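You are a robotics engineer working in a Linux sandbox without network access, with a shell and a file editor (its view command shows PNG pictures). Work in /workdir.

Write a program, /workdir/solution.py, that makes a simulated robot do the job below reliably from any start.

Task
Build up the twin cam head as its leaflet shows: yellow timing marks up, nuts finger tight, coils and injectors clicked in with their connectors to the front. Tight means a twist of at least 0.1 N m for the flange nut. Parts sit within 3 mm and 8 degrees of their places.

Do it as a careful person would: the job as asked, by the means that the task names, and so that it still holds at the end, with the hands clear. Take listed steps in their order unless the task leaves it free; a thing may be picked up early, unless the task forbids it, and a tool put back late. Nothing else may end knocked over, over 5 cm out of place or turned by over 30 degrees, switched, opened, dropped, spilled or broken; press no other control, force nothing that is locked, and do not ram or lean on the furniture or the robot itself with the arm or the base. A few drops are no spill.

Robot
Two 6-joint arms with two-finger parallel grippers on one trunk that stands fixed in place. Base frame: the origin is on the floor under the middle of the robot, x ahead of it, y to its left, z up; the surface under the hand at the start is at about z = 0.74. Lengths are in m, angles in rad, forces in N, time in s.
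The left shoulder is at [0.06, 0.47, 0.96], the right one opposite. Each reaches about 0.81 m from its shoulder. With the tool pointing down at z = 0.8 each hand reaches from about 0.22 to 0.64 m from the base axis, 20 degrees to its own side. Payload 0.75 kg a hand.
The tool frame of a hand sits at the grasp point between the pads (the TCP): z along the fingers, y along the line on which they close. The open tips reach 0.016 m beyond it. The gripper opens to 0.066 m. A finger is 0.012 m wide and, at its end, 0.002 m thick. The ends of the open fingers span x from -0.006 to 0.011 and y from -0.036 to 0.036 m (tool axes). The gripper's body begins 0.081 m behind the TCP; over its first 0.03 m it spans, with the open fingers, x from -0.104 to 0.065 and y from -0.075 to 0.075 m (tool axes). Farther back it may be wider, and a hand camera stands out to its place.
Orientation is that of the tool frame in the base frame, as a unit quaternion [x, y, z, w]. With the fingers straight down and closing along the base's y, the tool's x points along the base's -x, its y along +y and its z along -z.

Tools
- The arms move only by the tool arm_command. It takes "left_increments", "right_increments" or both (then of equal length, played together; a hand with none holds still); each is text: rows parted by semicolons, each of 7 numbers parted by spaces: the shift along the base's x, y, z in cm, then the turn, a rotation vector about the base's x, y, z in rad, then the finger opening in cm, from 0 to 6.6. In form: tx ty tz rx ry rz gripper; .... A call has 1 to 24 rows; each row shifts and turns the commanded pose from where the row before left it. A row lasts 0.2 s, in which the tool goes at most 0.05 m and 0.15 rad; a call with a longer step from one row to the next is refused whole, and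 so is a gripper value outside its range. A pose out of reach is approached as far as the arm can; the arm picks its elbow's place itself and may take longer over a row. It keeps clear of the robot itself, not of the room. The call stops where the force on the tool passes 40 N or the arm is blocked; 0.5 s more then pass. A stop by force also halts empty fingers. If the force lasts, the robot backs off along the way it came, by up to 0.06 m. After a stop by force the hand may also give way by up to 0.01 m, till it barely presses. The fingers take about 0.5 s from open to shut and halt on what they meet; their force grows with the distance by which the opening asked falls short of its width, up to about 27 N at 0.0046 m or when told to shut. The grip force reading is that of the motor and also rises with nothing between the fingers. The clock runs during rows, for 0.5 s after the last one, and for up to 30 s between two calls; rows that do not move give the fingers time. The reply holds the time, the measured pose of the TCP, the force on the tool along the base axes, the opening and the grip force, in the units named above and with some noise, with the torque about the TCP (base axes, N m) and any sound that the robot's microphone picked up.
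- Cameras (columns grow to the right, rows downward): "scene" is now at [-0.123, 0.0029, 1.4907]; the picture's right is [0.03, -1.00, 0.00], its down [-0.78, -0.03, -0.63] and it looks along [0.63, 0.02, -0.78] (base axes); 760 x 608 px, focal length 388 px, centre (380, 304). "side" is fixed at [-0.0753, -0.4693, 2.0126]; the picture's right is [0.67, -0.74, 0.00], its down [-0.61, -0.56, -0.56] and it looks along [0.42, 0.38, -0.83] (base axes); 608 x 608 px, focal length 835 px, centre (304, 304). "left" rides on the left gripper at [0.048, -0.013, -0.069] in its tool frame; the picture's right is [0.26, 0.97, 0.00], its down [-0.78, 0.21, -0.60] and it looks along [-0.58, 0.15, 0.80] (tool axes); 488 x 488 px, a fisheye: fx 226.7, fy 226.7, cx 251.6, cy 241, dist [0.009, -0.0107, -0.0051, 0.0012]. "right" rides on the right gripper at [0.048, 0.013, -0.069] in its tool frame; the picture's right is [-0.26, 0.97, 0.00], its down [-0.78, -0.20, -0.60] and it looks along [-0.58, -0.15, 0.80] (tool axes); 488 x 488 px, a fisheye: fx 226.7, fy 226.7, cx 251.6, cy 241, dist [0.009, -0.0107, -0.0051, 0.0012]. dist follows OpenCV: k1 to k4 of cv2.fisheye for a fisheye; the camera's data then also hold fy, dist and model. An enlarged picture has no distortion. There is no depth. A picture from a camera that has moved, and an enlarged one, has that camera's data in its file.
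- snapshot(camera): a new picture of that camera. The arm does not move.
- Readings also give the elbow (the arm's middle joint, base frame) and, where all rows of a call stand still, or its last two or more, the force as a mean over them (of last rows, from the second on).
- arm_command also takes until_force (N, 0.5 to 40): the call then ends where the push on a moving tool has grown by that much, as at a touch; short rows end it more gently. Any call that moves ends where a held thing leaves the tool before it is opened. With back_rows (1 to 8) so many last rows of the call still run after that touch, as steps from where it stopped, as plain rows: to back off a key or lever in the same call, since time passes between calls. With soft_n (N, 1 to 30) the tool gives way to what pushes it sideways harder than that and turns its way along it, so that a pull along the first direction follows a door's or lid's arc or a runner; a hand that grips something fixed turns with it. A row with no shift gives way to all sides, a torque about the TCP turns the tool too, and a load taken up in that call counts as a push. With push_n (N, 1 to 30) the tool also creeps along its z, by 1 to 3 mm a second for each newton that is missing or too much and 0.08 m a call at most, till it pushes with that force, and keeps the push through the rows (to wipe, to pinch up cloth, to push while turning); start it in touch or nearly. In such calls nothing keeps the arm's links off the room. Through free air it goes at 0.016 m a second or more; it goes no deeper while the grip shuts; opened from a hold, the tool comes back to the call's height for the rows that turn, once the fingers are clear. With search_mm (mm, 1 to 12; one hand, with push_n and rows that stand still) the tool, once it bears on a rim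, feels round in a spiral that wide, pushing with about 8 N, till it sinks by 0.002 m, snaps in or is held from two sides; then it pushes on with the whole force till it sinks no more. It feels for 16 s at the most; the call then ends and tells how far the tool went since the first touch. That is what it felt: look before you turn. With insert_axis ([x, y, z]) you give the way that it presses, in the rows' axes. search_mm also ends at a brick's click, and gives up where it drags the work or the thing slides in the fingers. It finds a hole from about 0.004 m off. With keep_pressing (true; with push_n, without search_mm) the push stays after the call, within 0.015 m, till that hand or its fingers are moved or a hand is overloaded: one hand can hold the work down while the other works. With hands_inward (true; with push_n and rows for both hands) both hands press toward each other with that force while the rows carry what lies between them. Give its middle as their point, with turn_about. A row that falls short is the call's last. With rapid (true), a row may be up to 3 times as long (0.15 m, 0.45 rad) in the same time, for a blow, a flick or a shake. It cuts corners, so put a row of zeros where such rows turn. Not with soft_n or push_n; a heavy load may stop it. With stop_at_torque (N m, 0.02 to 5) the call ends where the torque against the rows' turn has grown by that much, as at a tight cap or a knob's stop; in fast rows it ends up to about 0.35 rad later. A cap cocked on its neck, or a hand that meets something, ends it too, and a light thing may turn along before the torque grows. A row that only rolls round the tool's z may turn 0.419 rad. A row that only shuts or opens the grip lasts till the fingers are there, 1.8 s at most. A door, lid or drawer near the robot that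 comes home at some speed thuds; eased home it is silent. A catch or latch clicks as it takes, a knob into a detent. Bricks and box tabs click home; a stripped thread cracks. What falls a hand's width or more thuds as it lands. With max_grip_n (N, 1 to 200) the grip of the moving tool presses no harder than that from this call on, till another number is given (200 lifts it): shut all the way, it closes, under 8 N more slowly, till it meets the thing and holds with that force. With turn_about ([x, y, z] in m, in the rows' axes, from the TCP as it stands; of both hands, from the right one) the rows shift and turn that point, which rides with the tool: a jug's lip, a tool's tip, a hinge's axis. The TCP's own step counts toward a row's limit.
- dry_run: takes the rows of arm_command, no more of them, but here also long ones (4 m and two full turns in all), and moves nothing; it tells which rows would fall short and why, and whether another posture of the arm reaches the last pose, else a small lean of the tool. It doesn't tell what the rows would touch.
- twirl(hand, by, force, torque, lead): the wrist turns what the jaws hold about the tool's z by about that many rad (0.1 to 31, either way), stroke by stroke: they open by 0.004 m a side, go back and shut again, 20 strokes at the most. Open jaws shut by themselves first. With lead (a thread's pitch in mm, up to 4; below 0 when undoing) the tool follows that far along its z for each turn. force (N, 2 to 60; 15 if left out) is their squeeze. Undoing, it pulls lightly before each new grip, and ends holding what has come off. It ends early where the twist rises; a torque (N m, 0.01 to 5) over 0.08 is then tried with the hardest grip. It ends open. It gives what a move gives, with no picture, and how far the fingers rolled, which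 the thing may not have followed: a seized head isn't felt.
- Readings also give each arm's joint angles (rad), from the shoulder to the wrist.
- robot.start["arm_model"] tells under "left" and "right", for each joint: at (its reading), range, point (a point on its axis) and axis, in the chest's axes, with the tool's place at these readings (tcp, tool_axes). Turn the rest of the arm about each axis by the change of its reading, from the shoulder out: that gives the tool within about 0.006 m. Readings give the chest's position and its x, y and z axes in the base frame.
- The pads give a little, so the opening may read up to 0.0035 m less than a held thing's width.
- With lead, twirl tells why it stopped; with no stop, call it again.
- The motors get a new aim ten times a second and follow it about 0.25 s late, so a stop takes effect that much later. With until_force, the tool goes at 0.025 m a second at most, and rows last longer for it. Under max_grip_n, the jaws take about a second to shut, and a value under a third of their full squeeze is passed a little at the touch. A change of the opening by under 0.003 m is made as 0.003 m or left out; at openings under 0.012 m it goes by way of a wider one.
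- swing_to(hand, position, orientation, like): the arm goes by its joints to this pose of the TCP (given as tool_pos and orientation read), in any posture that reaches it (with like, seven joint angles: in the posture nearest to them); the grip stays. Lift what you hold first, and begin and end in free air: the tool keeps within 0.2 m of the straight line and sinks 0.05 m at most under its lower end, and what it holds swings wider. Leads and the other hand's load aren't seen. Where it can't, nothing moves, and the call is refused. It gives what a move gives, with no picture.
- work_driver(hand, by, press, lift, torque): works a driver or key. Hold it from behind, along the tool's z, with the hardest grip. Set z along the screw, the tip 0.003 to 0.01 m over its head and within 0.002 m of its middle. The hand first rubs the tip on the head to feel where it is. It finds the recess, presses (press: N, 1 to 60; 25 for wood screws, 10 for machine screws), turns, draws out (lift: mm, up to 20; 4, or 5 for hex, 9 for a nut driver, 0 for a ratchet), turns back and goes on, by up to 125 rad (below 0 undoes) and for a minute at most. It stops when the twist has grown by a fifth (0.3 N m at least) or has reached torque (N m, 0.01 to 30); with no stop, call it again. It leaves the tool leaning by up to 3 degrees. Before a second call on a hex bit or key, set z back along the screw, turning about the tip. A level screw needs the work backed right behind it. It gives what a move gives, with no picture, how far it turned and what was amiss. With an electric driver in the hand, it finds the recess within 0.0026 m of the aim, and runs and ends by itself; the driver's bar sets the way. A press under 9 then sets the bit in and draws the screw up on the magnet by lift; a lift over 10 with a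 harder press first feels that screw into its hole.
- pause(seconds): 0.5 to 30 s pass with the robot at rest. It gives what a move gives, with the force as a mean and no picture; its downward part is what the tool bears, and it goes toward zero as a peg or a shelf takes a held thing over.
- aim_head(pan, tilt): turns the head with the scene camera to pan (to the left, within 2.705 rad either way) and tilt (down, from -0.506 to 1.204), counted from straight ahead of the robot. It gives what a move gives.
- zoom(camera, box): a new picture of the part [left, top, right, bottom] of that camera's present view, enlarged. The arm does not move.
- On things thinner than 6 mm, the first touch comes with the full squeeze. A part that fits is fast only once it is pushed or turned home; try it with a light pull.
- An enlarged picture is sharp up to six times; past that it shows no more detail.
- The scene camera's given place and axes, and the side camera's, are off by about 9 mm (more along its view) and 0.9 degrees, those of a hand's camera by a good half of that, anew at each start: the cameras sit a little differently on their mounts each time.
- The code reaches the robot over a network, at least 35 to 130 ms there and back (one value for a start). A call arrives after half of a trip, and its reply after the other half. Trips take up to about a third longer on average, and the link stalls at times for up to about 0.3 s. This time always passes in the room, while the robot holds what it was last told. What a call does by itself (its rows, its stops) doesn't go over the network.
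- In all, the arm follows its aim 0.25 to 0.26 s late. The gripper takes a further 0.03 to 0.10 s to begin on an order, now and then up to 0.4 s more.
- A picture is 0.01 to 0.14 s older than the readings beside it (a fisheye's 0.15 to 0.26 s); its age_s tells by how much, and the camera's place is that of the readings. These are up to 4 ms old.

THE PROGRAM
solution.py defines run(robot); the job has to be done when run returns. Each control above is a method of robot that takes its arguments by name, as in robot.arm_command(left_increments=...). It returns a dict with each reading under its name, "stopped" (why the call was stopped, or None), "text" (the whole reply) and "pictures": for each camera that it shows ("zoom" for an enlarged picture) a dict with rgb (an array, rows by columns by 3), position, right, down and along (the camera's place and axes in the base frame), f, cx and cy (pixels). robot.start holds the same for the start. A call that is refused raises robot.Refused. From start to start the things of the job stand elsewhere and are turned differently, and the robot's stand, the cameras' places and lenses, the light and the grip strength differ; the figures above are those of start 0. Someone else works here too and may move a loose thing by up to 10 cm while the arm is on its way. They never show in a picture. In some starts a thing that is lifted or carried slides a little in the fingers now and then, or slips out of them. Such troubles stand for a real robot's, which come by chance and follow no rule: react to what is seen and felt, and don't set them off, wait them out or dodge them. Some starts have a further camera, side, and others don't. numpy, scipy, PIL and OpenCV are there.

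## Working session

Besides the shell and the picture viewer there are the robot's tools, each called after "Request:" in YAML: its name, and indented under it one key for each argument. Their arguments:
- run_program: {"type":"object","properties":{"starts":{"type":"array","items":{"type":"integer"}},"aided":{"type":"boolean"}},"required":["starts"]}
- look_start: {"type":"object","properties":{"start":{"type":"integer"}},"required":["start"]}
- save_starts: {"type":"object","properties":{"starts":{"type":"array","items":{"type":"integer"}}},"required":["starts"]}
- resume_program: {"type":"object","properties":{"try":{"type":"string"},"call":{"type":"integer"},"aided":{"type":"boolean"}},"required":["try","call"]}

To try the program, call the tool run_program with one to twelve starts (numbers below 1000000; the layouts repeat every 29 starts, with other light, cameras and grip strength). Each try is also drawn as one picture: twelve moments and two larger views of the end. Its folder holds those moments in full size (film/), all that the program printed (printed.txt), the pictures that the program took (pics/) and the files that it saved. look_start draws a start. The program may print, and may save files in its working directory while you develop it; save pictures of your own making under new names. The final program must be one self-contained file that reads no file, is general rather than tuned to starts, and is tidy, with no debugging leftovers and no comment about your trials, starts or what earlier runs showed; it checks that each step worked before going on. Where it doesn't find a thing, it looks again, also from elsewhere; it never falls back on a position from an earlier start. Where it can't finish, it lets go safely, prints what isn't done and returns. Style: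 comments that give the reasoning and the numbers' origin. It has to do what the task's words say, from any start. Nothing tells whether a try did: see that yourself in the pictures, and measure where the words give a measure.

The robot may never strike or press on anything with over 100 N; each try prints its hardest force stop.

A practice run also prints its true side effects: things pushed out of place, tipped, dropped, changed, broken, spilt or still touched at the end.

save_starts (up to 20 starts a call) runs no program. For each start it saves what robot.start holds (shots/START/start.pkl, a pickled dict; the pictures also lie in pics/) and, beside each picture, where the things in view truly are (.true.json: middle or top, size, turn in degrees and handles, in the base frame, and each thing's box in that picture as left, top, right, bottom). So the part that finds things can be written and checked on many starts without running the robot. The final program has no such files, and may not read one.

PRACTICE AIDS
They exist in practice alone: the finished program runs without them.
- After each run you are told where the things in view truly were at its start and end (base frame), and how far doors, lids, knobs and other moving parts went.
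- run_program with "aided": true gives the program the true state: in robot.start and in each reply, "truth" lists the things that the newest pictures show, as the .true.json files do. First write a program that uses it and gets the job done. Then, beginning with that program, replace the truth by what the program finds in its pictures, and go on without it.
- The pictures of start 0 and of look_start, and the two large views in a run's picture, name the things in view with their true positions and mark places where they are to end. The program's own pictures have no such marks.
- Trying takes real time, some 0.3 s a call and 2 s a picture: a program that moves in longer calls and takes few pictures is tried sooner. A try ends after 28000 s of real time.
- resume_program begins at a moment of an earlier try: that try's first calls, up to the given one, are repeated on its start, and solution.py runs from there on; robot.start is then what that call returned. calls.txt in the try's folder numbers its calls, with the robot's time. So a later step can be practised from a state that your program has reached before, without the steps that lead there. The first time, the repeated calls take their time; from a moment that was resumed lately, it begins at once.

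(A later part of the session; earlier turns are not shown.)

Request:
run_program:
  starts: [128,129,130,145,146,147,148,149,150]

```text
start 128: the program ran to its end; ended at 3483 s after 1904 calls; force stops 0; side effects: twin tappet3 on the floor; picture: runs/068_start128/film.png
truly, at the start (base frame, m): bucket tappet middle [0.525, 0.325, 0.755], turned -90.0 degrees; bucket tappet middle [0.525, 0.377, 0.755], turned -90.0 degrees; bucket tappet middle [0.525, 0.429, 0.755], turned -90.0 degrees; bucket tappet middle [0.525, 0.481, 0.755], turned -90.0 degrees; bucket tappet middle [0.581, 0.325, 0.755], turned -90.0 degrees; bucket tappet middle [0.581, 0.377, 0.755], turned -90.0 degrees; bucket tappet middle [0.581, 0.429, 0.755], turned -90.0 degrees; bucket tappet middle [0.581, 0.481, 0.755], turned -90.0 degrees; blue banded camshaft middle [0.619, -0.18, 0.773], turned -90.0 degrees; red banded camshaft middle [0.683, -0.18, 0.773], turned -90.0 degrees; bearing bridge middle [0.425, -0.091, 0.749], turned -20.0 degrees; bearing bridge middle [0.503, -0.091, 0.749], turned 12.0 degrees; flange nut middle [0.446, -0.215, 0.746], turned -101.0 degrees; flange nut middle [0.509, -0.339, 0.746], turned -91.0 degrees; flange nut middle [0.546, -0.233, 0.746], turned -93.0 degrees; flange nut middle [0.472, -0.282, 0.746], turned -96.0 degrees
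truly, at the end (base frame, m): bucket tappet middle [0.55, 0.063, 0.823], turned -90.0 degrees; bucket tappet middle [0.55, 0.099, 0.823], turned -164.0 degrees; bucket tappet middle [0.55, 0.151, 0.823], turned -120.0 degrees; bucket tappet middle [2.19, -1.082, 0.014], turned -119.0 degrees; bucket tappet middle [0.64, 0.063, 0.823], turned -90.0 degrees; bucket tappet middle [0.64, 0.099, 0.823], turned -175.0 degrees; bucket tappet middle [0.64, 0.151, 0.823], turned -147.0 degrees; bucket tappet middle [0.64, 0.187, 0.823], turned -120.0 degrees; blue banded camshaft middle [0.55, 0.13, 0.85], turned -90.0 degrees; red banded camshaft middle [0.64, 0.13, 0.85], turned -90.0 degrees; bearing bridge middle [0.595, 0.03, 0.859], turned 90.0 degrees; bearing bridge middle [0.595, 0.22, 0.859], turned 90.0 degrees; flange nut middle [0.665, 0.03, 0.875], turned 51.0 degrees; flange nut middle [0.665, 0.22, 0.875], turned 123.0 degrees; flange nut middle [0.525, 0.22, 0.875], turned 52.0 degrees; flange nut middle [0.525, 0.03, 0.875], turned -26.0 degrees
FAILED 7 the tappet could not be fitted
NOT DONE [7]

start 129: the program ran to its end; ended at 2499 s after 1291 calls; force stops 0; side effects: none; picture: runs/068_start129/film.png
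truly, at the start (base frame, m): bucket tappet middle [0.525, 0.325, 0.755], turned -90.0 degrees; bucket tappet middle [0.525, 0.377, 0.755], turned -90.0 degrees; bucket tappet middle [0.525, 0.429, 0.755], turned -90.0 degrees; bucket tappet middle [0.525, 0.481, 0.755], turned -90.0 degrees; bucket tappet middle [0.581, 0.325, 0.755], turned -90.0 degrees; bucket tappet middle [0.581, 0.377, 0.755], turned -90.0 degrees; bucket tappet middle [0.581, 0.429, 0.755], turned -90.0 degrees; bucket tappet middle [0.581, 0.481, 0.755], turned -90.0 degrees; blue banded camshaft middle [0.619, -0.18, 0.773], turned -90.0 degrees; red banded camshaft middle [0.683, -0.18, 0.773], turned -90.0 degrees; bearing bridge middle [0.552, -0.146, 0.749], turned -6.0 degrees; bearing bridge middle [0.457, -0.151, 0.749], turned -27.0 degrees; flange nut middle [0.544, -0.257, 0.746], turned -103.0 degrees; flange nut middle [0.557, -0.293, 0.746], turned -97.0 degrees; flange nut middle [0.47, -0.274, 0.746], turned -99.0 degrees; flange nut middle [0.509, -0.293, 0.746], turned -98.0 degrees
truly, at the end (base frame, m): bucket tappet middle [0.55, 0.063, 0.823], turned -89.0 degrees; bucket tappet middle [0.55, 0.099, 0.823], turned -165.0 degrees; bucket tappet middle [0.55, 0.151, 0.823], turned -120.0 degrees; bucket tappet middle [0.55, 0.187, 0.823], turned -166.0 degrees; bucket tappet middle [0.64, 0.063, 0.823], turned -90.0 degrees; bucket tappet middle [0.64, 0.099, 0.823], turned 179.0 degrees; bucket tappet middle [0.64, 0.151, 0.823], turned -74.0 degrees; bucket tappet middle [0.64, 0.187, 0.823], turned -89.0 degrees; blue banded camshaft middle [0.55, 0.13, 0.85], turned -90.0 degrees; red banded camshaft middle [0.64, 0.131, 0.85], turned -90.0 degrees; bearing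 bridge middle [0.595, 0.22, 0.859], turned 90.0 degrees; bearing bridge middle [0.596, 0.03, 0.859], turned 90.0 degrees; flange nut middle [0.665, 0.22, 0.875], turned 49.0 degrees; flange nut middle [0.525, 0.22, 0.875], turned 45.0 degrees; flange nut middle [0.665, 0.03, 0.875], turned 47.0 degrees; flange nut middle [0.525, 0.03, 0.875], turned -91.0 degrees
ALL DONE []

start 130: the program ran to its end; ended at 2612 s after 1392 calls; force stops 0; side effects: none; picture: runs/068_start130/film.png
truly, at the start (base frame, m): bucket tappet middle [0.525, 0.325, 0.755], turned -90.0 degrees; bucket tappet middle [0.525, 0.377, 0.755], turned -90.0 degrees; bucket tappet middle [0.525, 0.429, 0.755], turned -90.0 degrees; bucket tappet middle [0.525, 0.481, 0.755], turned -90.0 degrees; bucket tappet middle [0.581, 0.325, 0.755], turned -90.0 degrees; bucket tappet middle [0.581, 0.377, 0.755], turned -90.0 degrees; bucket tappet middle [0.581, 0.429, 0.755], turned -90.0 degrees; bucket tappet middle [0.581, 0.481, 0.755], turned -90.0 degrees; blue banded camshaft middle [0.619, -0.18, 0.773], turned -90.0 degrees; red banded camshaft middle [0.683, -0.18, 0.773], turned -90.0 degrees; bearing bridge middle [0.559, -0.142, 0.749], turned 0.0 degrees; bearing bridge middle [0.457, -0.107, 0.749], turned 17.0 degrees; flange nut middle [0.435, -0.213, 0.746], turned -124.0 degrees; flange nut middle [0.543, -0.339, 0.746], turned -113.0 degrees; flange nut middle [0.521, -0.195, 0.746], turned -88.0 degrees; flange nut middle [0.443, -0.266, 0.746], turned -94.0 degrees
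truly, at the end (base frame, m): bucket tappet middle [0.55, 0.063, 0.823], turned -90.0 degrees; bucket tappet middle [0.55, 0.099, 0.823], turned -163.0 degrees; bucket tappet middle [0.55, 0.151, 0.823], turned -119.0 degrees; bucket tappet middle [0.55, 0.187, 0.823], turned -165.0 degrees; bucket tappet middle [0.64, 0.063, 0.823], turned -91.0 degrees; bucket tappet middle [0.64, 0.099, 0.823], turned -180.0 degrees; bucket tappet middle [0.64, 0.151, 0.823], turned -75.0 degrees; bucket tappet middle [0.64, 0.187, 0.823], turned -134.0 degrees; blue banded camshaft middle [0.55, 0.13, 0.85], turned -90.0 degrees; red banded camshaft middle [0.64, 0.13, 0.85], turned -90.0 degrees; bearing bridge middle [0.595, 0.22, 0.859], turned 90.0 degrees; bearing bridge middle [0.595, 0.03, 0.859], turned 90.0 degrees; flange nut middle [0.665, 0.03, 0.875], turned 49.0 degrees; flange nut middle [0.525, 0.22, 0.875], turned -13.0 degrees; flange nut middle [0.665, 0.22, 0.875], turned 119.0 degrees; flange nut middle [0.525, 0.03, 0.875], turned -88.0 degrees
ALL DONE []

start 145: the program ran to its end; ended at 2604 s after 1339 calls; force stops 0; side effects: none; picture: runs/068_start145/film.png
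truly, at the start (base frame, m): bucket tappet middle [0.525, 0.325, 0.755], turned -90.0 degrees; bucket tappet middle [0.525, 0.377, 0.755], turned -90.0 degrees; bucket tappet middle [0.525, 0.429, 0.755], turned -90.0 degrees; bucket tappet middle [0.525, 0.481, 0.755], turned -90.0 degrees; bucket tappet middle [0.581, 0.325, 0.755], turned -90.0 degrees; bucket tappet middle [0.581, 0.377, 0.755], turned -90.0 degrees; bucket tappet middle [0.581, 0.429, 0.755], turned -90.0 degrees; bucket tappet middle [0.581, 0.481, 0.755], turned -90.0 degrees; blue banded camshaft middle [0.619, -0.18, 0.773], turned -90.0 degrees; red banded camshaft middle [0.683, -0.18, 0.773], turned -90.0 degrees; bearing bridge middle [0.46, -0.063, 0.749], turned -8.0 degrees; bearing bridge middle [0.545, -0.1, 0.749], turned 2.0 degrees; flange nut middle [0.435, -0.249, 0.746], turned -79.0 degrees; flange nut middle [0.452, -0.297, 0.746], turned -50.0 degrees; flange nut middle [0.5, -0.233, 0.746], turned -56.0 degrees; flange nut middle [0.385, -0.308, 0.746], turned -127.0 degrees
truly, at the end (base frame, m): bucket tappet middle [0.55, 0.063, 0.823], turned -90.0 degrees; bucket tappet middle [0.55, 0.099, 0.823], turned -165.0 degrees; bucket tappet middle [0.55, 0.152, 0.823], turned -117.0 degrees; bucket tappet middle [0.55, 0.187, 0.823], turned -165.0 degrees; bucket tappet middle [0.64, 0.063, 0.823], turned -90.0 degrees; bucket tappet middle [0.64, 0.099, 0.823], turned -104.0 degrees; bucket tappet middle [0.64, 0.151, 0.823], turned -147.0 degrees; bucket tappet middle [0.64, 0.187, 0.823], turned -105.0 degrees; blue banded camshaft middle [0.55, 0.13, 0.85], turned -90.0 degrees; red banded camshaft middle [0.64, 0.13, 0.85], turned -90.0 degrees; bearing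 bridge middle [0.596, 0.03, 0.859], turned 90.0 degrees; bearing bridge middle [0.595, 0.22, 0.859], turned 90.0 degrees; flange nut middle [0.525, 0.03, 0.875], turned 92.0 degrees; flange nut middle [0.665, 0.22, 0.875], turned 121.0 degrees; flange nut middle [0.525, 0.22, 0.875], turned 48.0 degrees; flange nut middle [0.665, 0.03, 0.875], turned 47.0 degrees
ALL DONE []

start 146: the program ran to its end; ended at 2884 s after 1527 calls; force stops 0; side effects: none; picture: runs/068_start146/film.png
truly, at the start (base frame, m): bucket tappet middle [0.525, 0.325, 0.755], turned -90.0 degrees; bucket tappet middle [0.525, 0.377, 0.755], turned -90.0 degrees; bucket tappet middle [0.525, 0.429, 0.755], turned -90.0 degrees; bucket tappet middle [0.525, 0.481, 0.755], turned -90.0 degrees; bucket tappet middle [0.581, 0.325, 0.755], turned -90.0 degrees; bucket tappet middle [0.581, 0.377, 0.755], turned -90.0 degrees; bucket tappet middle [0.581, 0.429, 0.755], turned -90.0 degrees; bucket tappet middle [0.581, 0.481, 0.755], turned -90.0 degrees; blue banded camshaft middle [0.619, -0.18, 0.773], turned -90.0 degrees; red banded camshaft middle [0.683, -0.18, 0.773], turned -90.0 degrees; bearing bridge middle [0.557, -0.137, 0.749], turned 0.0 degrees; bearing bridge middle [0.431, -0.155, 0.749], turned -35.0 degrees; flange nut middle [0.543, -0.244, 0.746], turned -82.0 degrees; flange nut middle [0.621, -0.342, 0.746], turned -93.0 degrees; flange nut middle [0.541, -0.296, 0.746], turned -99.0 degrees; flange nut middle [0.37, -0.285, 0.746], turned -67.0 degrees
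truly, at the end (base frame, m): bucket tappet middle [0.55, 0.063, 0.823], turned -89.0 degrees; bucket tappet middle [0.55, 0.099, 0.823], turned -163.0 degrees; bucket tappet middle [0.55, 0.151, 0.823], turned -119.0 degrees; bucket tappet middle [0.55, 0.187, 0.823], turned -165.0 degrees; bucket tappet middle [0.64, 0.063, 0.823], turned -91.0 degrees; bucket tappet middle [0.64, 0.099, 0.823], turned -177.0 degrees; bucket tappet middle [0.64, 0.151, 0.823], turned -148.0 degrees; bucket tappet middle [0.64, 0.187, 0.823], turned -123.0 degrees; blue banded camshaft middle [0.55, 0.131, 0.85], turned -90.0 degrees; red banded camshaft middle [0.64, 0.13, 0.85], turned -90.0 degrees; bearing bridge middle [0.595, 0.22, 0.859], turned 90.0 degrees; bearing bridge middle [0.596, 0.03, 0.859], turned 90.0 degrees; flange nut middle [0.665, 0.22, 0.875], turned -6.0 degrees; flange nut middle [0.525, 0.22, 0.875], turned 49.0 degrees; flange nut middle [0.525, 0.03, 0.875], turned -148.0 degrees; flange nut middle [0.665, 0.03, 0.875], turned 109.0 degrees
ALL DONE []

start 147: the program ran to its end; ended at 2526 s after 1400 calls; force stops 0; side effects: none; picture: runs/068_start147/film.png
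truly, at the start (base frame, m): bucket tappet middle [0.525, 0.325, 0.755], turned -90.0 degrees; bucket tappet middle [0.525, 0.377, 0.755], turned -90.0 degrees; bucket tappet middle [0.525, 0.429, 0.755], turned -90.0 degrees; bucket tappet middle [0.525, 0.481, 0.755], turned -90.0 degrees; bucket tappet middle [0.581, 0.325, 0.755], turned -90.0 degrees; bucket tappet middle [0.581, 0.377, 0.755], turned -90.0 degrees; bucket tappet middle [0.581, 0.429, 0.755], turned -90.0 degrees; bucket tappet middle [0.581, 0.481, 0.755], turned -90.0 degrees; blue banded camshaft middle [0.619, -0.18, 0.773], turned -90.0 degrees; red banded camshaft middle [0.683, -0.18, 0.773], turned -90.0 degrees; bearing bridge middle [0.434, -0.126, 0.749], turned 26.0 degrees; bearing bridge middle [0.553, -0.13, 0.749], turned 7.0 degrees; flange nut middle [0.509, -0.202, 0.746], turned -104.0 degrees; flange nut middle [0.456, -0.238, 0.746], turned -116.0 degrees; flange nut middle [0.411, -0.247, 0.746], turned -116.0 degrees; flange nut middle [0.391, -0.3, 0.746], turned -60.0 degrees
truly, at the end (base frame, m): bucket tappet middle [0.55, 0.063, 0.823], turned -90.0 degrees; bucket tappet middle [0.55, 0.099, 0.823], turned -178.0 degrees; bucket tappet middle [0.55, 0.151, 0.823], turned -119.0 degrees; bucket tappet middle [0.55, 0.187, 0.823], turned -166.0 degrees; bucket tappet middle [0.64, 0.063, 0.823], turned -90.0 degrees; bucket tappet middle [0.64, 0.099, 0.823], turned -105.0 degrees; bucket tappet middle [0.64, 0.151, 0.823], turned -75.0 degrees; bucket tappet middle [0.64, 0.187, 0.823], turned -105.0 degrees; blue banded camshaft middle [0.55, 0.131, 0.85], turned -90.0 degrees; red banded camshaft middle [0.64, 0.13, 0.85], turned -90.0 degrees; bearing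 bridge middle [0.595, 0.03, 0.859], turned 90.0 degrees; bearing bridge middle [0.596, 0.22, 0.859], turned 90.0 degrees; flange nut middle [0.525, 0.22, 0.875], turned -11.0 degrees; flange nut middle [0.665, 0.22, 0.875], turned 61.0 degrees; flange nut middle [0.525, 0.03, 0.875], turned 34.0 degrees; flange nut middle [0.665, 0.03, 0.875], turned 46.0 degrees
ALL DONE []

start 148: the program ran to its end; ended at 2699 s after 1494 calls; force stops 1, the hardest at 40 N; side effects: none; picture: runs/068_start148/film.png
truly, at the start (base frame, m): bucket tappet middle [0.525, 0.325, 0.755], turned -90.0 degrees; bucket tappet middle [0.525, 0.377, 0.755], turned -90.0 degrees; bucket tappet middle [0.525, 0.429, 0.755], turned -90.0 degrees; bucket tappet middle [0.525, 0.481, 0.755], turned -90.0 degrees; bucket tappet middle [0.581, 0.325, 0.755], turned -90.0 degrees; bucket tappet middle [0.581, 0.377, 0.755], turned -90.0 degrees; bucket tappet middle [0.581, 0.429, 0.755], turned -90.0 degrees; bucket tappet middle [0.581, 0.481, 0.755], turned -90.0 degrees; blue banded camshaft middle [0.619, -0.18, 0.773], turned -90.0 degrees; red banded camshaft middle [0.683, -0.18, 0.773], turned -90.0 degrees; bearing bridge middle [0.425, -0.143, 0.749], turned 4.0 degrees; bearing bridge middle [0.485, -0.119, 0.749], turned 3.0 degrees; flange nut middle [0.562, -0.177, 0.746], turned -108.0 degrees; flange nut middle [0.56, -0.288, 0.746], turned -100.0 degrees; flange nut middle [0.471, -0.276, 0.746], turned -98.0 degrees; flange nut middle [0.495, -0.321, 0.746], turned -88.0 degrees
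truly, at the end (base frame, m): bucket tappet middle [0.55, 0.063, 0.823], turned -165.0 degrees; bucket tappet middle [0.55, 0.099, 0.823], turned -89.0 degrees; bucket tappet middle [0.55, 0.151, 0.823], turned -120.0 degrees; bucket tappet middle [0.55, 0.187, 0.823], turned -166.0 degrees; bucket tappet middle [0.64, 0.063, 0.823], turned -90.0 degrees; bucket tappet middle [0.64, 0.099, 0.823], turned -106.0 degrees; bucket tappet middle [0.64, 0.151, 0.823], turned -150.0 degrees; bucket tappet middle [0.64, 0.187, 0.823], turned -106.0 degrees; blue banded camshaft middle [0.55, 0.13, 0.85], turned -90.0 degrees; red banded camshaft middle [0.64, 0.13, 0.85], turned -90.0 degrees; bearing bridge middle [0.596, 0.03, 0.859], turned 90.0 degrees; bearing bridge middle [0.596, 0.22, 0.859], turned 90.0 degrees; flange nut middle [0.525, 0.22, 0.875], turned -7.0 degrees; flange nut middle [0.665, 0.22, 0.875], turned 135.0 degrees; flange nut middle [0.665, 0.03, 0.875], turned 50.0 degrees; flange nut middle [0.525, 0.03, 0.875], turned 94.0 degrees
ALL DONE []

start 149: the program ran to its end; ended at 2633 s after 1389 calls; force stops 1, the hardest at 40 N; side effects: none; picture: runs/068_start149/film.png
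truly, at the start (base frame, m): bucket tappet middle [0.525, 0.325, 0.755], turned -90.0 degrees; bucket tappet middle [0.525, 0.377, 0.755], turned -90.0 degrees; bucket tappet middle [0.525, 0.429, 0.755], turned -90.0 degrees; bucket tappet middle [0.525, 0.481, 0.755], turned -90.0 degrees; bucket tappet middle [0.581, 0.325, 0.755], turned -90.0 degrees; bucket tappet middle [0.581, 0.377, 0.755], turned -90.0 degrees; bucket tappet middle [0.581, 0.429, 0.755], turned -90.0 degrees; bucket tappet middle [0.581, 0.481, 0.755], turned -90.0 degrees; blue banded camshaft middle [0.619, -0.18, 0.773], turned -90.0 degrees; red banded camshaft middle [0.683, -0.18, 0.773], turned -90.0 degrees; bearing bridge middle [0.447, -0.023, 0.749], turned -8.0 degrees; bearing bridge middle [0.55, -0.105, 0.749], turned 0.0 degrees; flange nut middle [0.454, -0.212, 0.746], turned -63.0 degrees; flange nut middle [0.563, -0.345, 0.746], turned -70.0 degrees; flange nut middle [0.47, -0.273, 0.746], turned -112.0 degrees; flange nut middle [0.561, -0.29, 0.746], turned -56.0 degrees
truly, at the end (base frame, m): bucket tappet middle [0.55, 0.063, 0.823], turned -86.0 degrees; bucket tappet middle [0.55, 0.099, 0.823], turned -165.0 degrees; bucket tappet middle [0.55, 0.151, 0.823], turned -119.0 degrees; bucket tappet middle [0.55, 0.187, 0.823], turned -180.0 degrees; bucket tappet middle [0.64, 0.063, 0.823], turned -89.0 degrees; bucket tappet middle [0.64, 0.099, 0.823], turned -178.0 degrees; bucket tappet middle [0.64, 0.151, 0.823], turned -75.0 degrees; bucket tappet middle [0.64, 0.187, 0.823], turned -121.0 degrees; blue banded camshaft middle [0.55, 0.13, 0.85], turned -90.0 degrees; red banded camshaft middle [0.64, 0.13, 0.85], turned -90.0 degrees; bearing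 bridge middle [0.596, 0.03, 0.859], turned 90.0 degrees; bearing bridge middle [0.596, 0.22, 0.859], turned 90.0 degrees; flange nut middle [0.665, 0.03, 0.875], turned 98.0 degrees; flange nut middle [0.665, 0.22, 0.875], turned 123.0 degrees; flange nut middle [0.525, 0.03, 0.875], turned -138.0 degrees; flange nut middle [0.525, 0.22, 0.875], turned 51.0 degrees
ALL DONE []

start 150: the program ran to its end; ended at 2526 s after 1345 calls; force stops 0; side effects: none; picture: runs/068_start150/film.png
truly, at the start (base frame, m): bucket tappet middle [0.525, 0.325, 0.755], turned -90.0 degrees; bucket tappet middle [0.525, 0.377, 0.755], turned -90.0 degrees; bucket tappet middle [0.525, 0.429, 0.755], turned -90.0 degrees; bucket tappet middle [0.525, 0.481, 0.755], turned -90.0 degrees; bucket tappet middle [0.581, 0.325, 0.755], turned -90.0 degrees; bucket tappet middle [0.581, 0.377, 0.755], turned -90.0 degrees; bucket tappet middle [0.581, 0.429, 0.755], turned -90.0 degrees; bucket tappet middle [0.581, 0.481, 0.755], turned -90.0 degrees; blue banded camshaft middle [0.619, -0.18, 0.773], turned -90.0 degrees; red banded camshaft middle [0.683, -0.18, 0.773], turned -90.0 degrees; bearing bridge middle [0.45, -0.068, 0.749], turned 0.0 degrees; bearing bridge middle [0.516, -0.11, 0.749], turned -16.0 degrees; flange nut middle [0.553, -0.219, 0.746], turned -112.0 degrees; flange nut middle [0.507, -0.339, 0.746], turned -104.0 degrees; flange nut middle [0.41, -0.129, 0.746], turned -71.0 degrees; flange nut middle [0.501, -0.219, 0.746], turned -52.0 degrees
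truly, at the end (base frame, m): bucket tappet middle [0.55, 0.063, 0.823], turned -89.0 degrees; bucket tappet middle [0.55, 0.099, 0.823], turned -165.0 degrees; bucket tappet middle [0.55, 0.151, 0.823], turned -120.0 degrees; bucket tappet middle [0.55, 0.187, 0.823], turned 178.0 degrees; bucket tappet middle [0.64, 0.063, 0.823], turned -90.0 degrees; bucket tappet middle [0.64, 0.099, 0.823], turned 180.0 degrees; bucket tappet middle [0.64, 0.151, 0.823], turned -74.0 degrees; bucket tappet middle [0.64, 0.187, 0.823], turned -134.0 degrees; blue banded camshaft middle [0.55, 0.13, 0.85], turned -90.0 degrees; red banded camshaft middle [0.64, 0.131, 0.85], turned -90.0 degrees; bearing bridge middle [0.596, 0.03, 0.859], turned 90.0 degrees; bearing bridge middle [0.596, 0.22, 0.859], turned 90.0 degrees; flange nut middle [0.525, 0.22, 0.875], turned -10.0 degrees; flange nut middle [0.665, 0.22, 0.875], turned 64.0 degrees; flange nut middle [0.665, 0.03, 0.875], turned 111.0 degrees; flange nut middle [0.525, 0.03, 0.875], turned -26.0 degrees
ALL DONE []
```

```bash
cd /workdir; for d in runs/068_*; do echo $d; grep -n "TROUBLE\|STOP\|stopped\|FOUND" $d/log.txt | cut -c1-150 | head -12; done; for d in runs/068_*; do [ $d != runs/068_start128 ] && rm -rf $d/pics; done; n=$(grep -n LOST runs/068_start128/log.txt | head -1 | cut -d: -f1); sed -n "$((n-14)),$((n+25))p" runs/068_start128/log.txt | cut -c1-220
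```

```text
runs/068_start128
276:   LOST tappet [529.89 466.87 899.59  -0.05   0.3   -1.89] stopped in row 7 (left hand): the held thing left the tool; the commanded pose is now t
277:TROUBLE the tappet slipped out of the fingers 
295:TROUBLE the tappet is nowhere to be seen 
313:TROUBLE the tappet is nowhere to be seen 
331:TROUBLE the tappet is nowhere to be seen 
348:  FOUND tappet 0.53 True [519.79 419.38 742.96] z [-0.88  0.   -0.47] 
352:TROUBLE no hand can get at the tappet 
369:TROUBLE the tappet is nowhere to be seen 
386:TROUBLE the tappet is nowhere to be seen 
403:TROUBLE the tappet is nowhere to be seen 
420:TROUBLE the tappet is nowhere to be seen 
437:TROUBLE the tappet is nowhere to be seen 
runs/068_start129
runs/068_start130
383:TROUBLE the bridge does not go in 
runs/068_start145
652:TROUBLE the fingers do not get to the nut 
runs/068_start146
663:TROUBLE the nut is not on its stud 
681:TROUBLE the nut is not on its stud 
851:TROUBLE the nut is not on its stud 
runs/068_start147
410:  FOUND nut 0.62 False [ 458.28 -141.36  746.3 ] z [0. 0. 1.] 
runs/068_start148
512:TROUBLE the fingers do not get to the nut 
667:TROUBLE the nut does not go in 
1205:   STOPPED stopped in row 4 (left hand): the force on the tool passed its limit at 40 N (the readings are from after the stop); the commanded pos
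runs/068_start149
1059:   STOPPED stopped in row 4 (left hand): the force on the tool passed its limit at 40 N (the readings are from after the stop); the commanded pos
runs/068_start150
  SEATED? tappet [ 0.06  0.1  -0.65  0.29  1.06 -0.  ]
== checkpoint s06 call 306
===== fit_tappet [-45.  62.  71.] attempt 0 t 506.2 call 306
   seam [836.  252.3] [ 76.  252.3] 1019.8 1019.8 [760 608]
 grasp tappet left merit 0.85 tool [ 0.17  0.   -0.98] [ 1.58  0.   15.28]
 grasp tappet left merit 0.85 tool [ 0.17  0.   -0.98] [ 1.58  0.   15.28]
 grasp tappet left merit 1.00 tool [ 0.17  0.   -0.98] [ 1.58  0.   15.28]
   sighted left 0 0.88 found 161 surprise 2 [ 0.26  0.46 -0.35  0.04  0.14  0.03] 
   guess 0 0.46
   guess 1 0.51
  [v026]  look tappet marks 0.89 part 0.51 0.57 [ 0.55  0.43 -0.2  -0.01  0.13  0.  ] hand [ 0.28 -0.24  0.12  0.01  0.12  0.06]
  at [ 0.76  0.04  0.22 -0.36 -0.54  0.07]
  grip 26.4 [ 0.97  0.78  0.37  0.03 -0.6   0.08] 27.0
  lifted [ 0.88  0.63 24.14  0.02 -0.55  0.07] [-0.6 -1.1 -4.7] t 536.4 call 324
   LOST tappet [529.89 466.87 899.59  -0.05   0.3   -1.89] stopped in row 7 (left hand): the held thing left the tool; the commanded pose is now the measured one thud t 539.8
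TROUBLE the tappet slipped out of the fingers 
===== fit_tappet [-45.  62.  71.] attempt 1 t 539.8 call 325
   seam [836.  252.3] [ 76.  252.3] 1019.8 1019.8 [760 608]
   changed tappet [529.63 473.03 754.95] 0.75
== checkpoint case328 call 328
   sighted left 0 0.82 found 527 surprise 1 [ 0.08 -0.2  -0.17  0.13 -0.    0.02] 
   sighted left 0 0.69 found 261 surprise 1 [ 0.29 -0.33 -0.25 -0.12 -0.1  -0.05] 
   [site337]   trials 0.02 0.02 0.06 0.03 0.03 0.14 0.04 0.01
  [v027]   site [520.9 469.3 754. ] 31 -> 0.00 [528.89 473.4  754.58] lean 80
   sighted left 0 0.81 found 531 surprise 1 [-0.01 -0.03 -0.26  0.02  0.13 -0.01] 
   sighted left 0 0.69 found 269 surprise 2 [ 0.39 -0.24 -0.04 -0.14 -0.18 -0.06] 
   [site348]   trials 0.04 0.02 0.04 0.03 0.06 0.03 0.02 0.05
  [v028]   site [529.63 473.03 754.95] 20 -> 0.00 [528.12 472.31 757.43] lean 4
   sighted left 0 0.75 found 536 surprise 1 [ 0.28  0.39 -0.29  0.04 -0.02 -0.02] 
   sighted left 0 0.65 found 236 surprise 2 [ 0.23 -0.49 -0.89 -0.05 -0.04 -0.16] 
   [site360]   trials 0.04 0.04 0.06 0.00 0.01 0.04 0.00 0.04
  [v029]   site [529.63 473.03 754.  ] 140 -> 0.00 [664.4  482.34 756.24] lean 35
  not found tappet 0.00 True [529.63 473.03 754.95] z [ 0. -0.  1.] 
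TROUBLE the tappet is nowhere to be seen 
===== fit_tappet [-45.  62.  71.] attempt 2 t 593.3 call 361
   seam [836.  252.3] [ 76.  252.3] 1019.8 1019.8 [760 608]
   changed tappet [529.63 473.03 754.95] 0.75
== checkpoint case364 call 364
   sighted left 0 0.82 found 536 surprise 1 [-0.18 -0.17 -0.25  0.07  0.11 -0.  ] 
   sighted left 0 0.70 found 268 surprise 2 [ 0.31 -0.31  0.29 -0.11 -0.16 -0.09] 
```

```bash
cd /workdir && for f in $(ls runs/0[4-6]*/log.txt); do awk -v f=$f '/LOST/{l=$0; sub(/stopped in/,"",l); sub(/\(.*measured one/,"",l); printf "%s %s\n", substr(f,6,12), substr(l,9,110); w=1} w&&/FOUND|not found/{print "          ->" substr($0,1,90); w=0}' $f; done | tail -90; ls runs/06[4-8]* -d | wc -l
```

```text
          ->  FOUND bridge 0.92 False [373.28  18.72 749.  ] z [0. 0. 1.] ('v032', array([365.,   9., 
063_start63/ bridge [343.93   4.38 766.32  -0.02  -0.03 -29.99] None None t 669.4
          ->  FOUND bridge 0.73 True [343.06   4.53 745.82] z [ 0.14  0.25 -0.96] ('v046', array([335.
063_start63/ nut [370.88 -48.73 756.62   0.08   0.41  94.8 ] None None t 1035.5
          ->  FOUND nut 0.70 False [380.05 -62.98 746.3 ] z [0. 0. 1.] ('v066', array([372., -73., 746
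063_start63/ nut [ 464.66 -158.93  760.04    0.2     0.29   65.86] None None t 1128.2
          ->  FOUND nut 0.75 False [ 489.75 -189.28  746.3 ] z [0. 0. 1.] ('v075', array([ 482., -199.
063_start63/ nut [379.82 -79.73 754.48   0.09   0.1  125.2 ] None None t 1274.6
          ->  FOUND nut 0.70 False [ 405.47 -130.47  746.3 ] z [0. 0. 1.] ('v086', array([ 398., -140.
063_start63/ nut [342.34   4.52 763.49  -0.06   0.38 -30.32] None None t 1440.9
          ->  FOUND nut 0.71 False [342.04   5.66 746.3 ] z [0. 0. 1.] ('v100', array([334.,  -4., 746
063_start68/ camshaft [ 698.81 -173.5   808.42    0.23    3.19    0.55] None None t 202.2
          ->  not found camshaft 0.00 True [ 692.59 -174.38  780.94] z [-0.03  0.    1.  ] ('v014', ar
063_start68/ nut [350.44 -32.14 755.67  -0.21  -0.08 125.43] None None t 811.5
          ->  FOUND nut 0.66 True [349.6  -74.12 746.46] z [ 0.08 -0.97 -0.21] ('v048', array([341., -
063_start68/ nut [ 502.09 -266.01  766.23    0.26    0.14   52.7 ] None None t 1093.1
          ->  FOUND nut 0.73 False [ 501.24 -265.78  746.3 ] z [0. 0. 1.] ('v071', array([ 491., -273.
063_start69/ camshaft [ 424.94 -108.11  810.36    1.86    4.76    0.38] None None t 97.4
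          ->  FOUND camshaft 0.82 True [ 448.21 -131.42  774.32] z [ 0.5  -0.    0.87] ('v009', array(
063_start69/ camshaft [ 682.74 -181.71  812.58    0.7     3.8     0.63] None None t 386.0
          ->  FOUND camshaft 0.79 True [ 682.13 -183.06  775.66] z [0.94 0.   0.35] ('v023', array([ 6
063_start69/ bridge [419.39 -41.29 758.92   0.25  -0.18 128.58] None None t 700.4
          ->  FOUND bridge 0.87 False [447.82 -53.8  749.  ] z [0. 0. 1.] ('v043', array([456., -54., 
063_start69/ nut [399.83 -93.11 760.83   0.09   0.19  88.73] None None t 820.9
          ->  FOUND nut 0.70 False [ 417.49 -120.29  746.3 ] z [0. 0. 1.] ('v051', array([ 425., -120.
063_start69/ nut [341.29   3.32 764.79   0.41  -0.04  29.47] None None t 1001.3
          ->  FOUND nut 0.72 False [342.28   6.61 746.3 ] z [0. 0. 1.] ('v065', array([350.,   7., 746
063_start69/ nut [361.86  52.16 764.68  -0.23   0.19  32.93] None None t 1170.6
          ->  FOUND nut 0.71 False [362.45  51.45 746.3 ] z [0. 0. 1.] ('v080', array([371.,  52., 746
063_start69/ nut [343.14   1.58 765.14  -0.01  -0.06 -30.74] None None t 1302.8
          ->  FOUND nut 0.76 False [346.46 -18.82 746.3 ] z [0. 0. 1.] ('v091', array([354., -18., 746
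063_start70/ camshaft [ 482.23 -170.91  821.16    0.8    35.      1.21] None None t 100.2
          ->  FOUND camshaft 0.78 True [ 485.49 -173.    771.99] z [0.7  0.   0.72] ('v009', array([ 4
063_start70/ camshaft [ 638.59 -169.92  809.93    0.59   22.62    1.46]  row 7  None t 415.9
          ->  not found camshaft 0.00 True [ 693.18 -171.18  779.4 ] z [ 0.   -0.01  1.  ] ('v043', ar
063_start70/ bridge [407.   -63.03 888.72   0.22  -1.33 -68.32] None thud t 1060.7
          ->  FOUND bridge 0.79 True [334.77 -84.23 750.74] z [ 0.99  0.16 -0.02] ('v082', array([326.
063_start70/ bridge [530.93 -80.73 770.16  -0.9   -0.07 113.77] None None t 1422.2
          ->  FOUND bridge 0.95 False [528.93 -84.84 749.  ] z [0. 0. 1.] ('v114', array([520., -94., 
063_start70/ bridge [366.6   81.65 766.76  -0.27  -0.32   9.42]  row 7  None t 1514.3
          ->  FOUND bridge 0.95 False [366.74  82.84 749.  ] z [0. 0. 1.] ('v121', array([360.,  76., 
063_start70/ nut [380.33   1.21 754.35  -1.03   0.75 151.06] None None t 1615.8
          ->  FOUND nut 0.78 False [379.68   0.39 746.3 ] z [0. 0. 1.] ('v130', array([372.,  -7., 746
063_start70/ nut [ 479.23 -226.39  761.36   -0.52    0.19   46.51] None None t 1789.9
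          ->  FOUND nut 0.71 False [ 493.43 -264.86  746.3 ] z [0. 0. 1.] ('v145', array([ 482., -273.
063_start70/ nut [406.27 -36.02 755.26   0.35   0.15 125.07] None None t 1913.9
          ->  FOUND nut 0.68 False [418.2  -62.11 746.3 ] z [0. 0. 1.] ('v156', array([409., -70., 746
064_start30/ tappet [509.01 341.   768.24  -0.13  -0.21 -59.3 ]  row 8  None t 323.5
          ->  FOUND tappet 0.82 True [517.07 348.97 759.49] z [0.82 0.44 0.36] ('v016', array([533., 3
064_start30/ camshaft [346.49  -7.46 859.78   2.19  10.49   0.19]  row 7  None t 834.5
          ->  FOUND camshaft 0.82 True [346.98   0.07 766.75] z [ 0.41 -0.13  0.9 ] ('v047', array([35
064_start30/ nut [660.9  235.25 888.78  -0.25  -0.04 -20.98]  row 3  None t 2014.9
064_start91/ camshaft [ 679.89 -176.47  808.4     0.66    4.16    0.7 ]  row 6  None t 689.5
          ->  FOUND camshaft 0.81 True [ 673.65 -175.55  781.1 ] z [-0.02 -0.    1.  ] ('v034', array(
064_start94/ tappet [541.97 463.91 767.04  -0.08   0.35  -1.15]  row 8  None t 474.7
          ->  FOUND tappet 0.86 True [554.46 480.61 760.69] z [0.68 0.73 0.03] ('v025', array([537., 4
064_start94/ tappet [545.68 471.93 784.87  27.61  99.59  95.95]  row 6  None t 523.9
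          ->  FOUND tappet 0.84 True [555.86 483.54 760.47] z [0.68 0.73 0.01] ('v029', array([539., 5
064_start94/ tappet [402.93 355.04 756.52  12.89   5.96   8.66]  row 23  None t 578.5
          ->  FOUND tappet 0.83 False [393.44 366.38 751.65] z [0. 0. 1.] ('v033', array([379., 381., 
064_start99/ bridge [406.74 -32.49 761.34  -0.06  -0.86 130.42]  row 10  None t 927.7
          ->  FOUND bridge 0.94 False [431.73 -56.47 749.  ] z [0. 0. 1.] ('v052', array([432., -62., 
065_start34/ camshaft [344.52  -4.92 863.3    3.39  15.37  -1.37]  row 7  None t 688.9
          ->  FOUND camshaft 0.80 True [263.02  -2.81 753.66] z [-0.39 -0.02 -0.92] ('v037', array([26
065_start87/ tappet [512.35 431.69 766.26   0.14   0.03   0.48]  row 8  None t 434.9
          ->  FOUND tappet 0.78 True [493.77 419.94 760.78] z [-0.84 -0.55 -0.02] ('v023', array([506.
065_start95/ tappet [570.44 481.95 863.51  -0.06   0.54  -0.09]  row 5  None t 303.8
          ->  FOUND tappet 0.86 True [592.29 584.33 751.01] z [ 0.01 -0.01 -1.  ] ('v015', array([601.
066_start117 nut [654.07 225.95 898.61   4.05  -6.07 -86.56]  row 9  None t 2243.5
          ->  FOUND nut 0.46 True [620.92 333.71 840.28] z [0.94 0.04 0.34] 
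066_start34/ camshaft [344.7   -1.97 798.64   3.59  -3.3   -1.16]  row 5  None t 713.5
          ->  FOUND camshaft 0.77 True [323.1    8.94 766.02] z [-0.58 -0.02  0.81] 
066_start34/ bridge [342.74  -2.49 881.75  -0.14  -0.56 -31.13]  row 10  thud t 1017.0
          ->  FOUND bridge 0.75 False [292.75 -93.49 749.  ] z [0. 0. 1.] 
066_start34/ injector [657.73 482.02 830.94   0.46   1.8   -0.31] None None t 2436.6
          ->  FOUND injector 0.73 True [649.44 436.42 775.37] z [0.03 0.   1.  ] 
066_start93/ camshaft [ 546.57 -184.13  810.69   -0.12   38.75    0.03]  row 10  None t 525.3
          ->  FOUND camshaft 0.78 True [ 538.29 -171.7   765.9 ] z [-0.7   0.02  0.71] 
067_start123 tappet [523.25 475.99 766.1   -0.01   0.     0.06]  row 6  None t 558.7
          ->  FOUND tappet 0.85 True [524.29 476.22 755.53] z [0. 0. 1.] 
067_start126 tappet [583.73 330.33 767.89  -0.55  -0.19 -44.33]  row 7  None t 97.0
          ->  FOUND tappet 0.85 True [583.57 331.2  754.77] z [-0.    0.01  1.  ] 
067_start126 tappet [583.04 331.1  767.54  -0.72  -0.84 -43.25]  row 7  None t 139.3
          ->  FOUND tappet 0.86 True [582.27 330.71 755.47] z [0.   0.01 1.  ] 
067_start127 bridge [342.62  -1.26 819.01   0.12  -0.61 -30.2 ]  row 5  None t 917.0
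          ->  FOUND bridge 0.79 True [380.69  63.89 749.13] z [-0.02 -0.03 -1.  ] 
068_start128 tappet [529.89 466.87 899.59  -0.05   0.3   -1.89]  row 7  thud t 539.8
          ->  not found tappet 0.00 True [529.63 473.03 754.95] z [ 0. -0.  1.] 
068_start128 camshaft [343.06  -2.39 796.21   3.7   -3.83  -1.54]  row 7  None t 1399.6
          ->  FOUND camshaft 0.82 True [332.61  10.19 767.24] z [-0.32  0.    0.95] 
48
```

```bash
cd /workdir && ls runs/068_start128/pics | awk -F_ '{print $1, $0}' | sort -n | awk '{print $2}' | sed -n 60,100p | tr '\n' ' '; sed -n 318,332p runs/068_start128/calls.txt | cut -c1-330; sed -n 1,40p src/c_shapes.py
```

```text
088_zoom.png 092_zoom.json 092_zoom.png 093_zoom.json 093_zoom.png 097_left.json 097_left.png 098_zoom.json 098_zoom.png 111_left.json 111_left.png 112_zoom.json 112_zoom.png 121_left.json 121_left.png 122_zoom.json 122_zoom.png 132_left.json 132_left.png 133_zoom.json 133_zoom.png 152_left.json 152_left.png 153_zoom.json 153_zoom.png 157_zoom.json 157_zoom.png 158_zoom.json 158_zoom.png 162_left.json 162_left.png 163_zoom.json 163_zoom.png 173_left.json 173_left.png 174_zoom.json 174_zoom.png 191_left.json 191_left.png 192_zoom.json 192_zoom.png 318 528.1 s arm_command
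319 529.3 s arm_command
320 530.5 s arm_command
321 531.6 s arm_command
322 532.8 s arm_command
323 534.2 s arm_command
324 536.4 s arm_command
325 539.8 s arm_command
326 543.3 s arm_command
327 543.4 s zoom
328 543.5 s zoom
329 543.6 s zoom
330 549.1 s arm_command
331 550.2 s pause
332 550.3 s snapshot


# ---------------------------------------------------------------- the kit
# All sizes were measured in enlarged pictures from several sides.  The head's frame stands on
# the bench under its middle: x from inlet to exhaust, y towards the sprockets' end.

DECK = 84.0         # the face with the tappet bores
SADDLE = 110.0      # the camshafts' axis, and the face that the bridges sit on
STUD_TIP = 137.5
WELL_TOP = 104.0    # the coils' tubes
BOSS_TOP = 63.0     # the injectors' bosses
TAPPET_HEIGHT, BRIDGE_HEIGHT, NUT_HEIGHT = 24.0, 18.0, 13.0
NUT_FLATS, PITCH = 13.0, 1.25
NUT_TRAVEL = 7.5    # from where its thread takes down to the bridge
INJECTOR_LENGTH, COIL_LENGTH = 63.5, 106.1
BORES = [(x, y) for x in (45, -45) for y in (-62, -26, 26, 62)]
STUDS = [(x, y) for y in (-95, 95) for x in (70, -70)]
WELLS = [(0, -44), (0, 44)]
PORTS = [(-100.5, -44), (-100.5, 44)]
LABEL_X = 73.0      # the INLET and EXHAUST labels lie this far either side of the middle


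def head_shape():
    s = Shape(4)
    s.slab((-95, 95), (-144.6, 144.6), (0, 7), 9)
    s.slab((-84.8, 84.8), (-107.8, 107.8), (7, DECK), 9)
    for x, y in BORES:
        s.circle((x, y, DECK), 15)
    for x, y in STUDS:
        s.rod((x, y, SADDLE), (x, y, STUD_TIP - 1), 4, rims=(False, False))
        s.circle((x, y, STUD_TIP), 3.1)
        s.circle((np.sign(x) * 84, np.sign(y) * 134, 11.7), 4.9)        # the plate's bolts
    for x, y in WELLS:
        s.rod((x, y, DECK), (x, y, WELL_TOP), 13.9, rims=(False, True))
        s.circle((x, y, WELL_TOP), 10.8)
    for x, y in PORTS:
        s.slab((-112.8, -80), (y - 21.9, y + 21.9), (24, BOSS_TOP), 7)
        s.circle((x, y, BOSS_TOP), 7.2)
        s.circle((-115.5, y, 35.2), 9, X)
    for side in (-1, 1):
```

```bash
cd /workdir && rm -rf runs/068_start128/pics; sed -n '648,700p;838,868p' runs/068_start146/log.txt | grep -v "sighted\|strokes\|go miss" | cut -c1-150; grep -h "ON?" runs/06[5-8]*/log.txt | python3 -c "
import sys,re,numpy as np
a=np.array([[float(x) for x in re.findall(r'-?\d+\.?\d*',l)] for l in sys.stdin]); print(len(a)); print(np.percentile(a[:,2],[0,2,5,25,50,75,95,98,100])); print(np.percentile(np.linalg.norm(a[:,:2],axis=1),[50,90,98,100]))"
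```

```text
  lifted [ 0.07  2.59 21.41 -0.24 -0.51  0.66] [ 4.  -7.4 -3.7] t 1514.1 call 830
   guess 0 0.39
   guess 1 0.40
  [v075]  look nut marks 0.62 part 0.38 0.37 [ 0.08  0.04 -0.77  0.08 -0.02  0.13] hand [ 0.12  0.04 -0.1  -0.12 -0.02 -0.  ]
   poised [-0.97  0.13  2.48]
   down [ 0.67 -1.18  0.17] 2.5
   down [ 0.62 -0.99 -2.82] 1.6
  ENTER True [ 0.45 -0.81 -2.82 -0.57 -0.34 -0.33] call 846
   guess 0 0.37
   guess 1 0.41
  [v076]  look nut marks 0.63 part 0.44 0.42 [-0.21 -0.   -0.14  0.16 -0.06  1.07] hand [ 0.02 -0.01 -0.05 -0.07 -0.05  0.  ]
  ON? [ 0.13 -1.05 -2.04 -0.5  -0.58  0.71]
TROUBLE the nut is not on its stud 
===== fit_nut [-70. -95. 135.] attempt 1 t 1543.2 call 851
 grasp nut left merit inf tool [ 0.56  0.   -0.83] [4.53 0.   6.74]
   guess 0 0.36
   guess 1 0.35
  [v077]  look nut marks 0.62 part 0.36 0.36 [-0.18  0.07  0.05  0.15 -0.04  0.92] hand [ 0.15  0.16 -0.08 -0.14  0.04 -0.  ]
   poised [ 0.43 -0.28  3.07]
   down [ 1.91 -1.29  0.98] 2.8
   down [ 1.37 -0.84 -3.6 ] 0.7
  ENTER True [ 1.19 -0.67 -3.6  -0.16 -0.3   0.54] call 864
   guess 0 0.38
   guess 1 0.36
  [v078]  look nut marks 0.63 part 0.40 0.38 [-0.16 -0.03  0.08  0.09 -0.07  0.48] hand [-0.02  0.05 -0.05 -0.14 -0.11 -0.01]
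  ON? [ 1.82 -1.38 -2.3  -0.14 -0.62  1.02]
TROUBLE the nut is not on its stud 
===== fit_nut [-70. -95. 135.] attempt 2 t 1565.9 call 869
 put down nut 0 [390.  340.  739.8] lean 0 tool [-0.04 -0.56 -0.83]
   guess 0 0.36
   guess 1 0.41
  [v079]  look nut marks 0.8 part 0.35 0.38 [-0.12  1.18  0.25 -0.22  0.05 -0.08] hand [ 0.26  0.1   0.1  -0.1   0.11 -0.07]
   lower [-0.65  0.15  3.14 -0.34 -0.02 -0.26] 3.4
   lower [-2.29  0.29 -0.84 -0.3   0.56 -0.27] 3.3
   lower [-2.02 -0.28 -1.99 -0.47  0.25 -0.51] 7.0
   lower [-1.06 -0.91 -2.1  -0.71  0.11 -0.24] 11.2
   seam [833.  246.2] [ 73.  246.2] 1092.4 1092.4 [760 608]
   changed nut [388.94 339.09 746.3 ] 0.48
  [v080]  spot nut 0.65 [-0.73  9.61  0.04 -0.03  0.02  6.84]
 grasp nut left merit inf tool [ 0.56  0.   -0.83] [4.53 0.   6.74]
 grasp nut left merit 0.82 tool [ 0.56  0.   -0.83] [4.53 0.   6.74]
 grasp nut left merit 0.82 tool [ 0.56  0.   -0.83] [4.53 0.   6.74]
   guess 0 0.63
   guess 0 0.49
   guess 1 0.53
  [v101]  look nut marks 0.64 part 0.46 0.53 [-0.29  0.56  0.36 -0.52 -0.12 -0.78] hand [-0.05 -0.06 -0.02 -0.   -0.04 -0.01]
   poised [-0.08 -0.58  1.95]
   down [ 0.49 -1.18 -2.12] 3.4
  ENTER True [ 0.26 -1.07 -2.12 -0.31 -1.13 -0.08] call 1062
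   guess 0 0.54
   guess 1 0.70
  [v102]  look nut marks 0.62 part 0.71 0.70 [-3.32 -0.39  1.63  0.14  0.71  0.71] hand [ 0.02 -0.12 -0.06  0.03 -0.02 -0.04]
  ON? [-2.13 -0.06  1.74  0.32  0.02  0.6 ]
TROUBLE the nut is not on its stud 
===== fit_nut [ 70.  95. 135.] attempt 1 t 1972.1 call 1067
 grasp nut left merit inf tool [ 0.64  0.   -0.77] [4.49 0.   7.07]
   guess 0 0.78
  [v103]  look nut marks 0.62 part 0.78 0.72 [-0.12 -0.    0.01 -0.03  0.11 -0.06] hand [-0.09 -0.09 -0.06 -0.02 -0.07 -0.03]
   poised [-0.29  0.04  1.75]
   down [ 1.1  -0.56 -1.93] 4.3
  ENTER True [ 0.87 -0.46 -1.93 -0.06 -0.25 -0.45] call 1077
   guess 0 0.69
   guess 1 0.72
  [v104]  look nut marks 0.62 part 0.69 0.66 [-0.05 -0.03 -0.06 -0.07 -0.04  0.47] hand [ 0.03 -0.1  -0.08  0.01 -0.02 -0.04]
  ON? [ 0.85 -0.63  0.19  0.17  0.52 -0.06]
  stroke 52 w 12.2 h 7.3 t 1990.2 back [-1.22 -0.07 -0.23]
  stroke 105 w 12.2 h 6.8 t 1999.5 back [-0.21  2.04 -0.5 ]
149
[-2.3    -0.9372 -0.322   0.12    0.27    0.42    0.556   0.6812  1.74  ]
[0.49040799 1.05175577 1.8761163  2.28403152]
```

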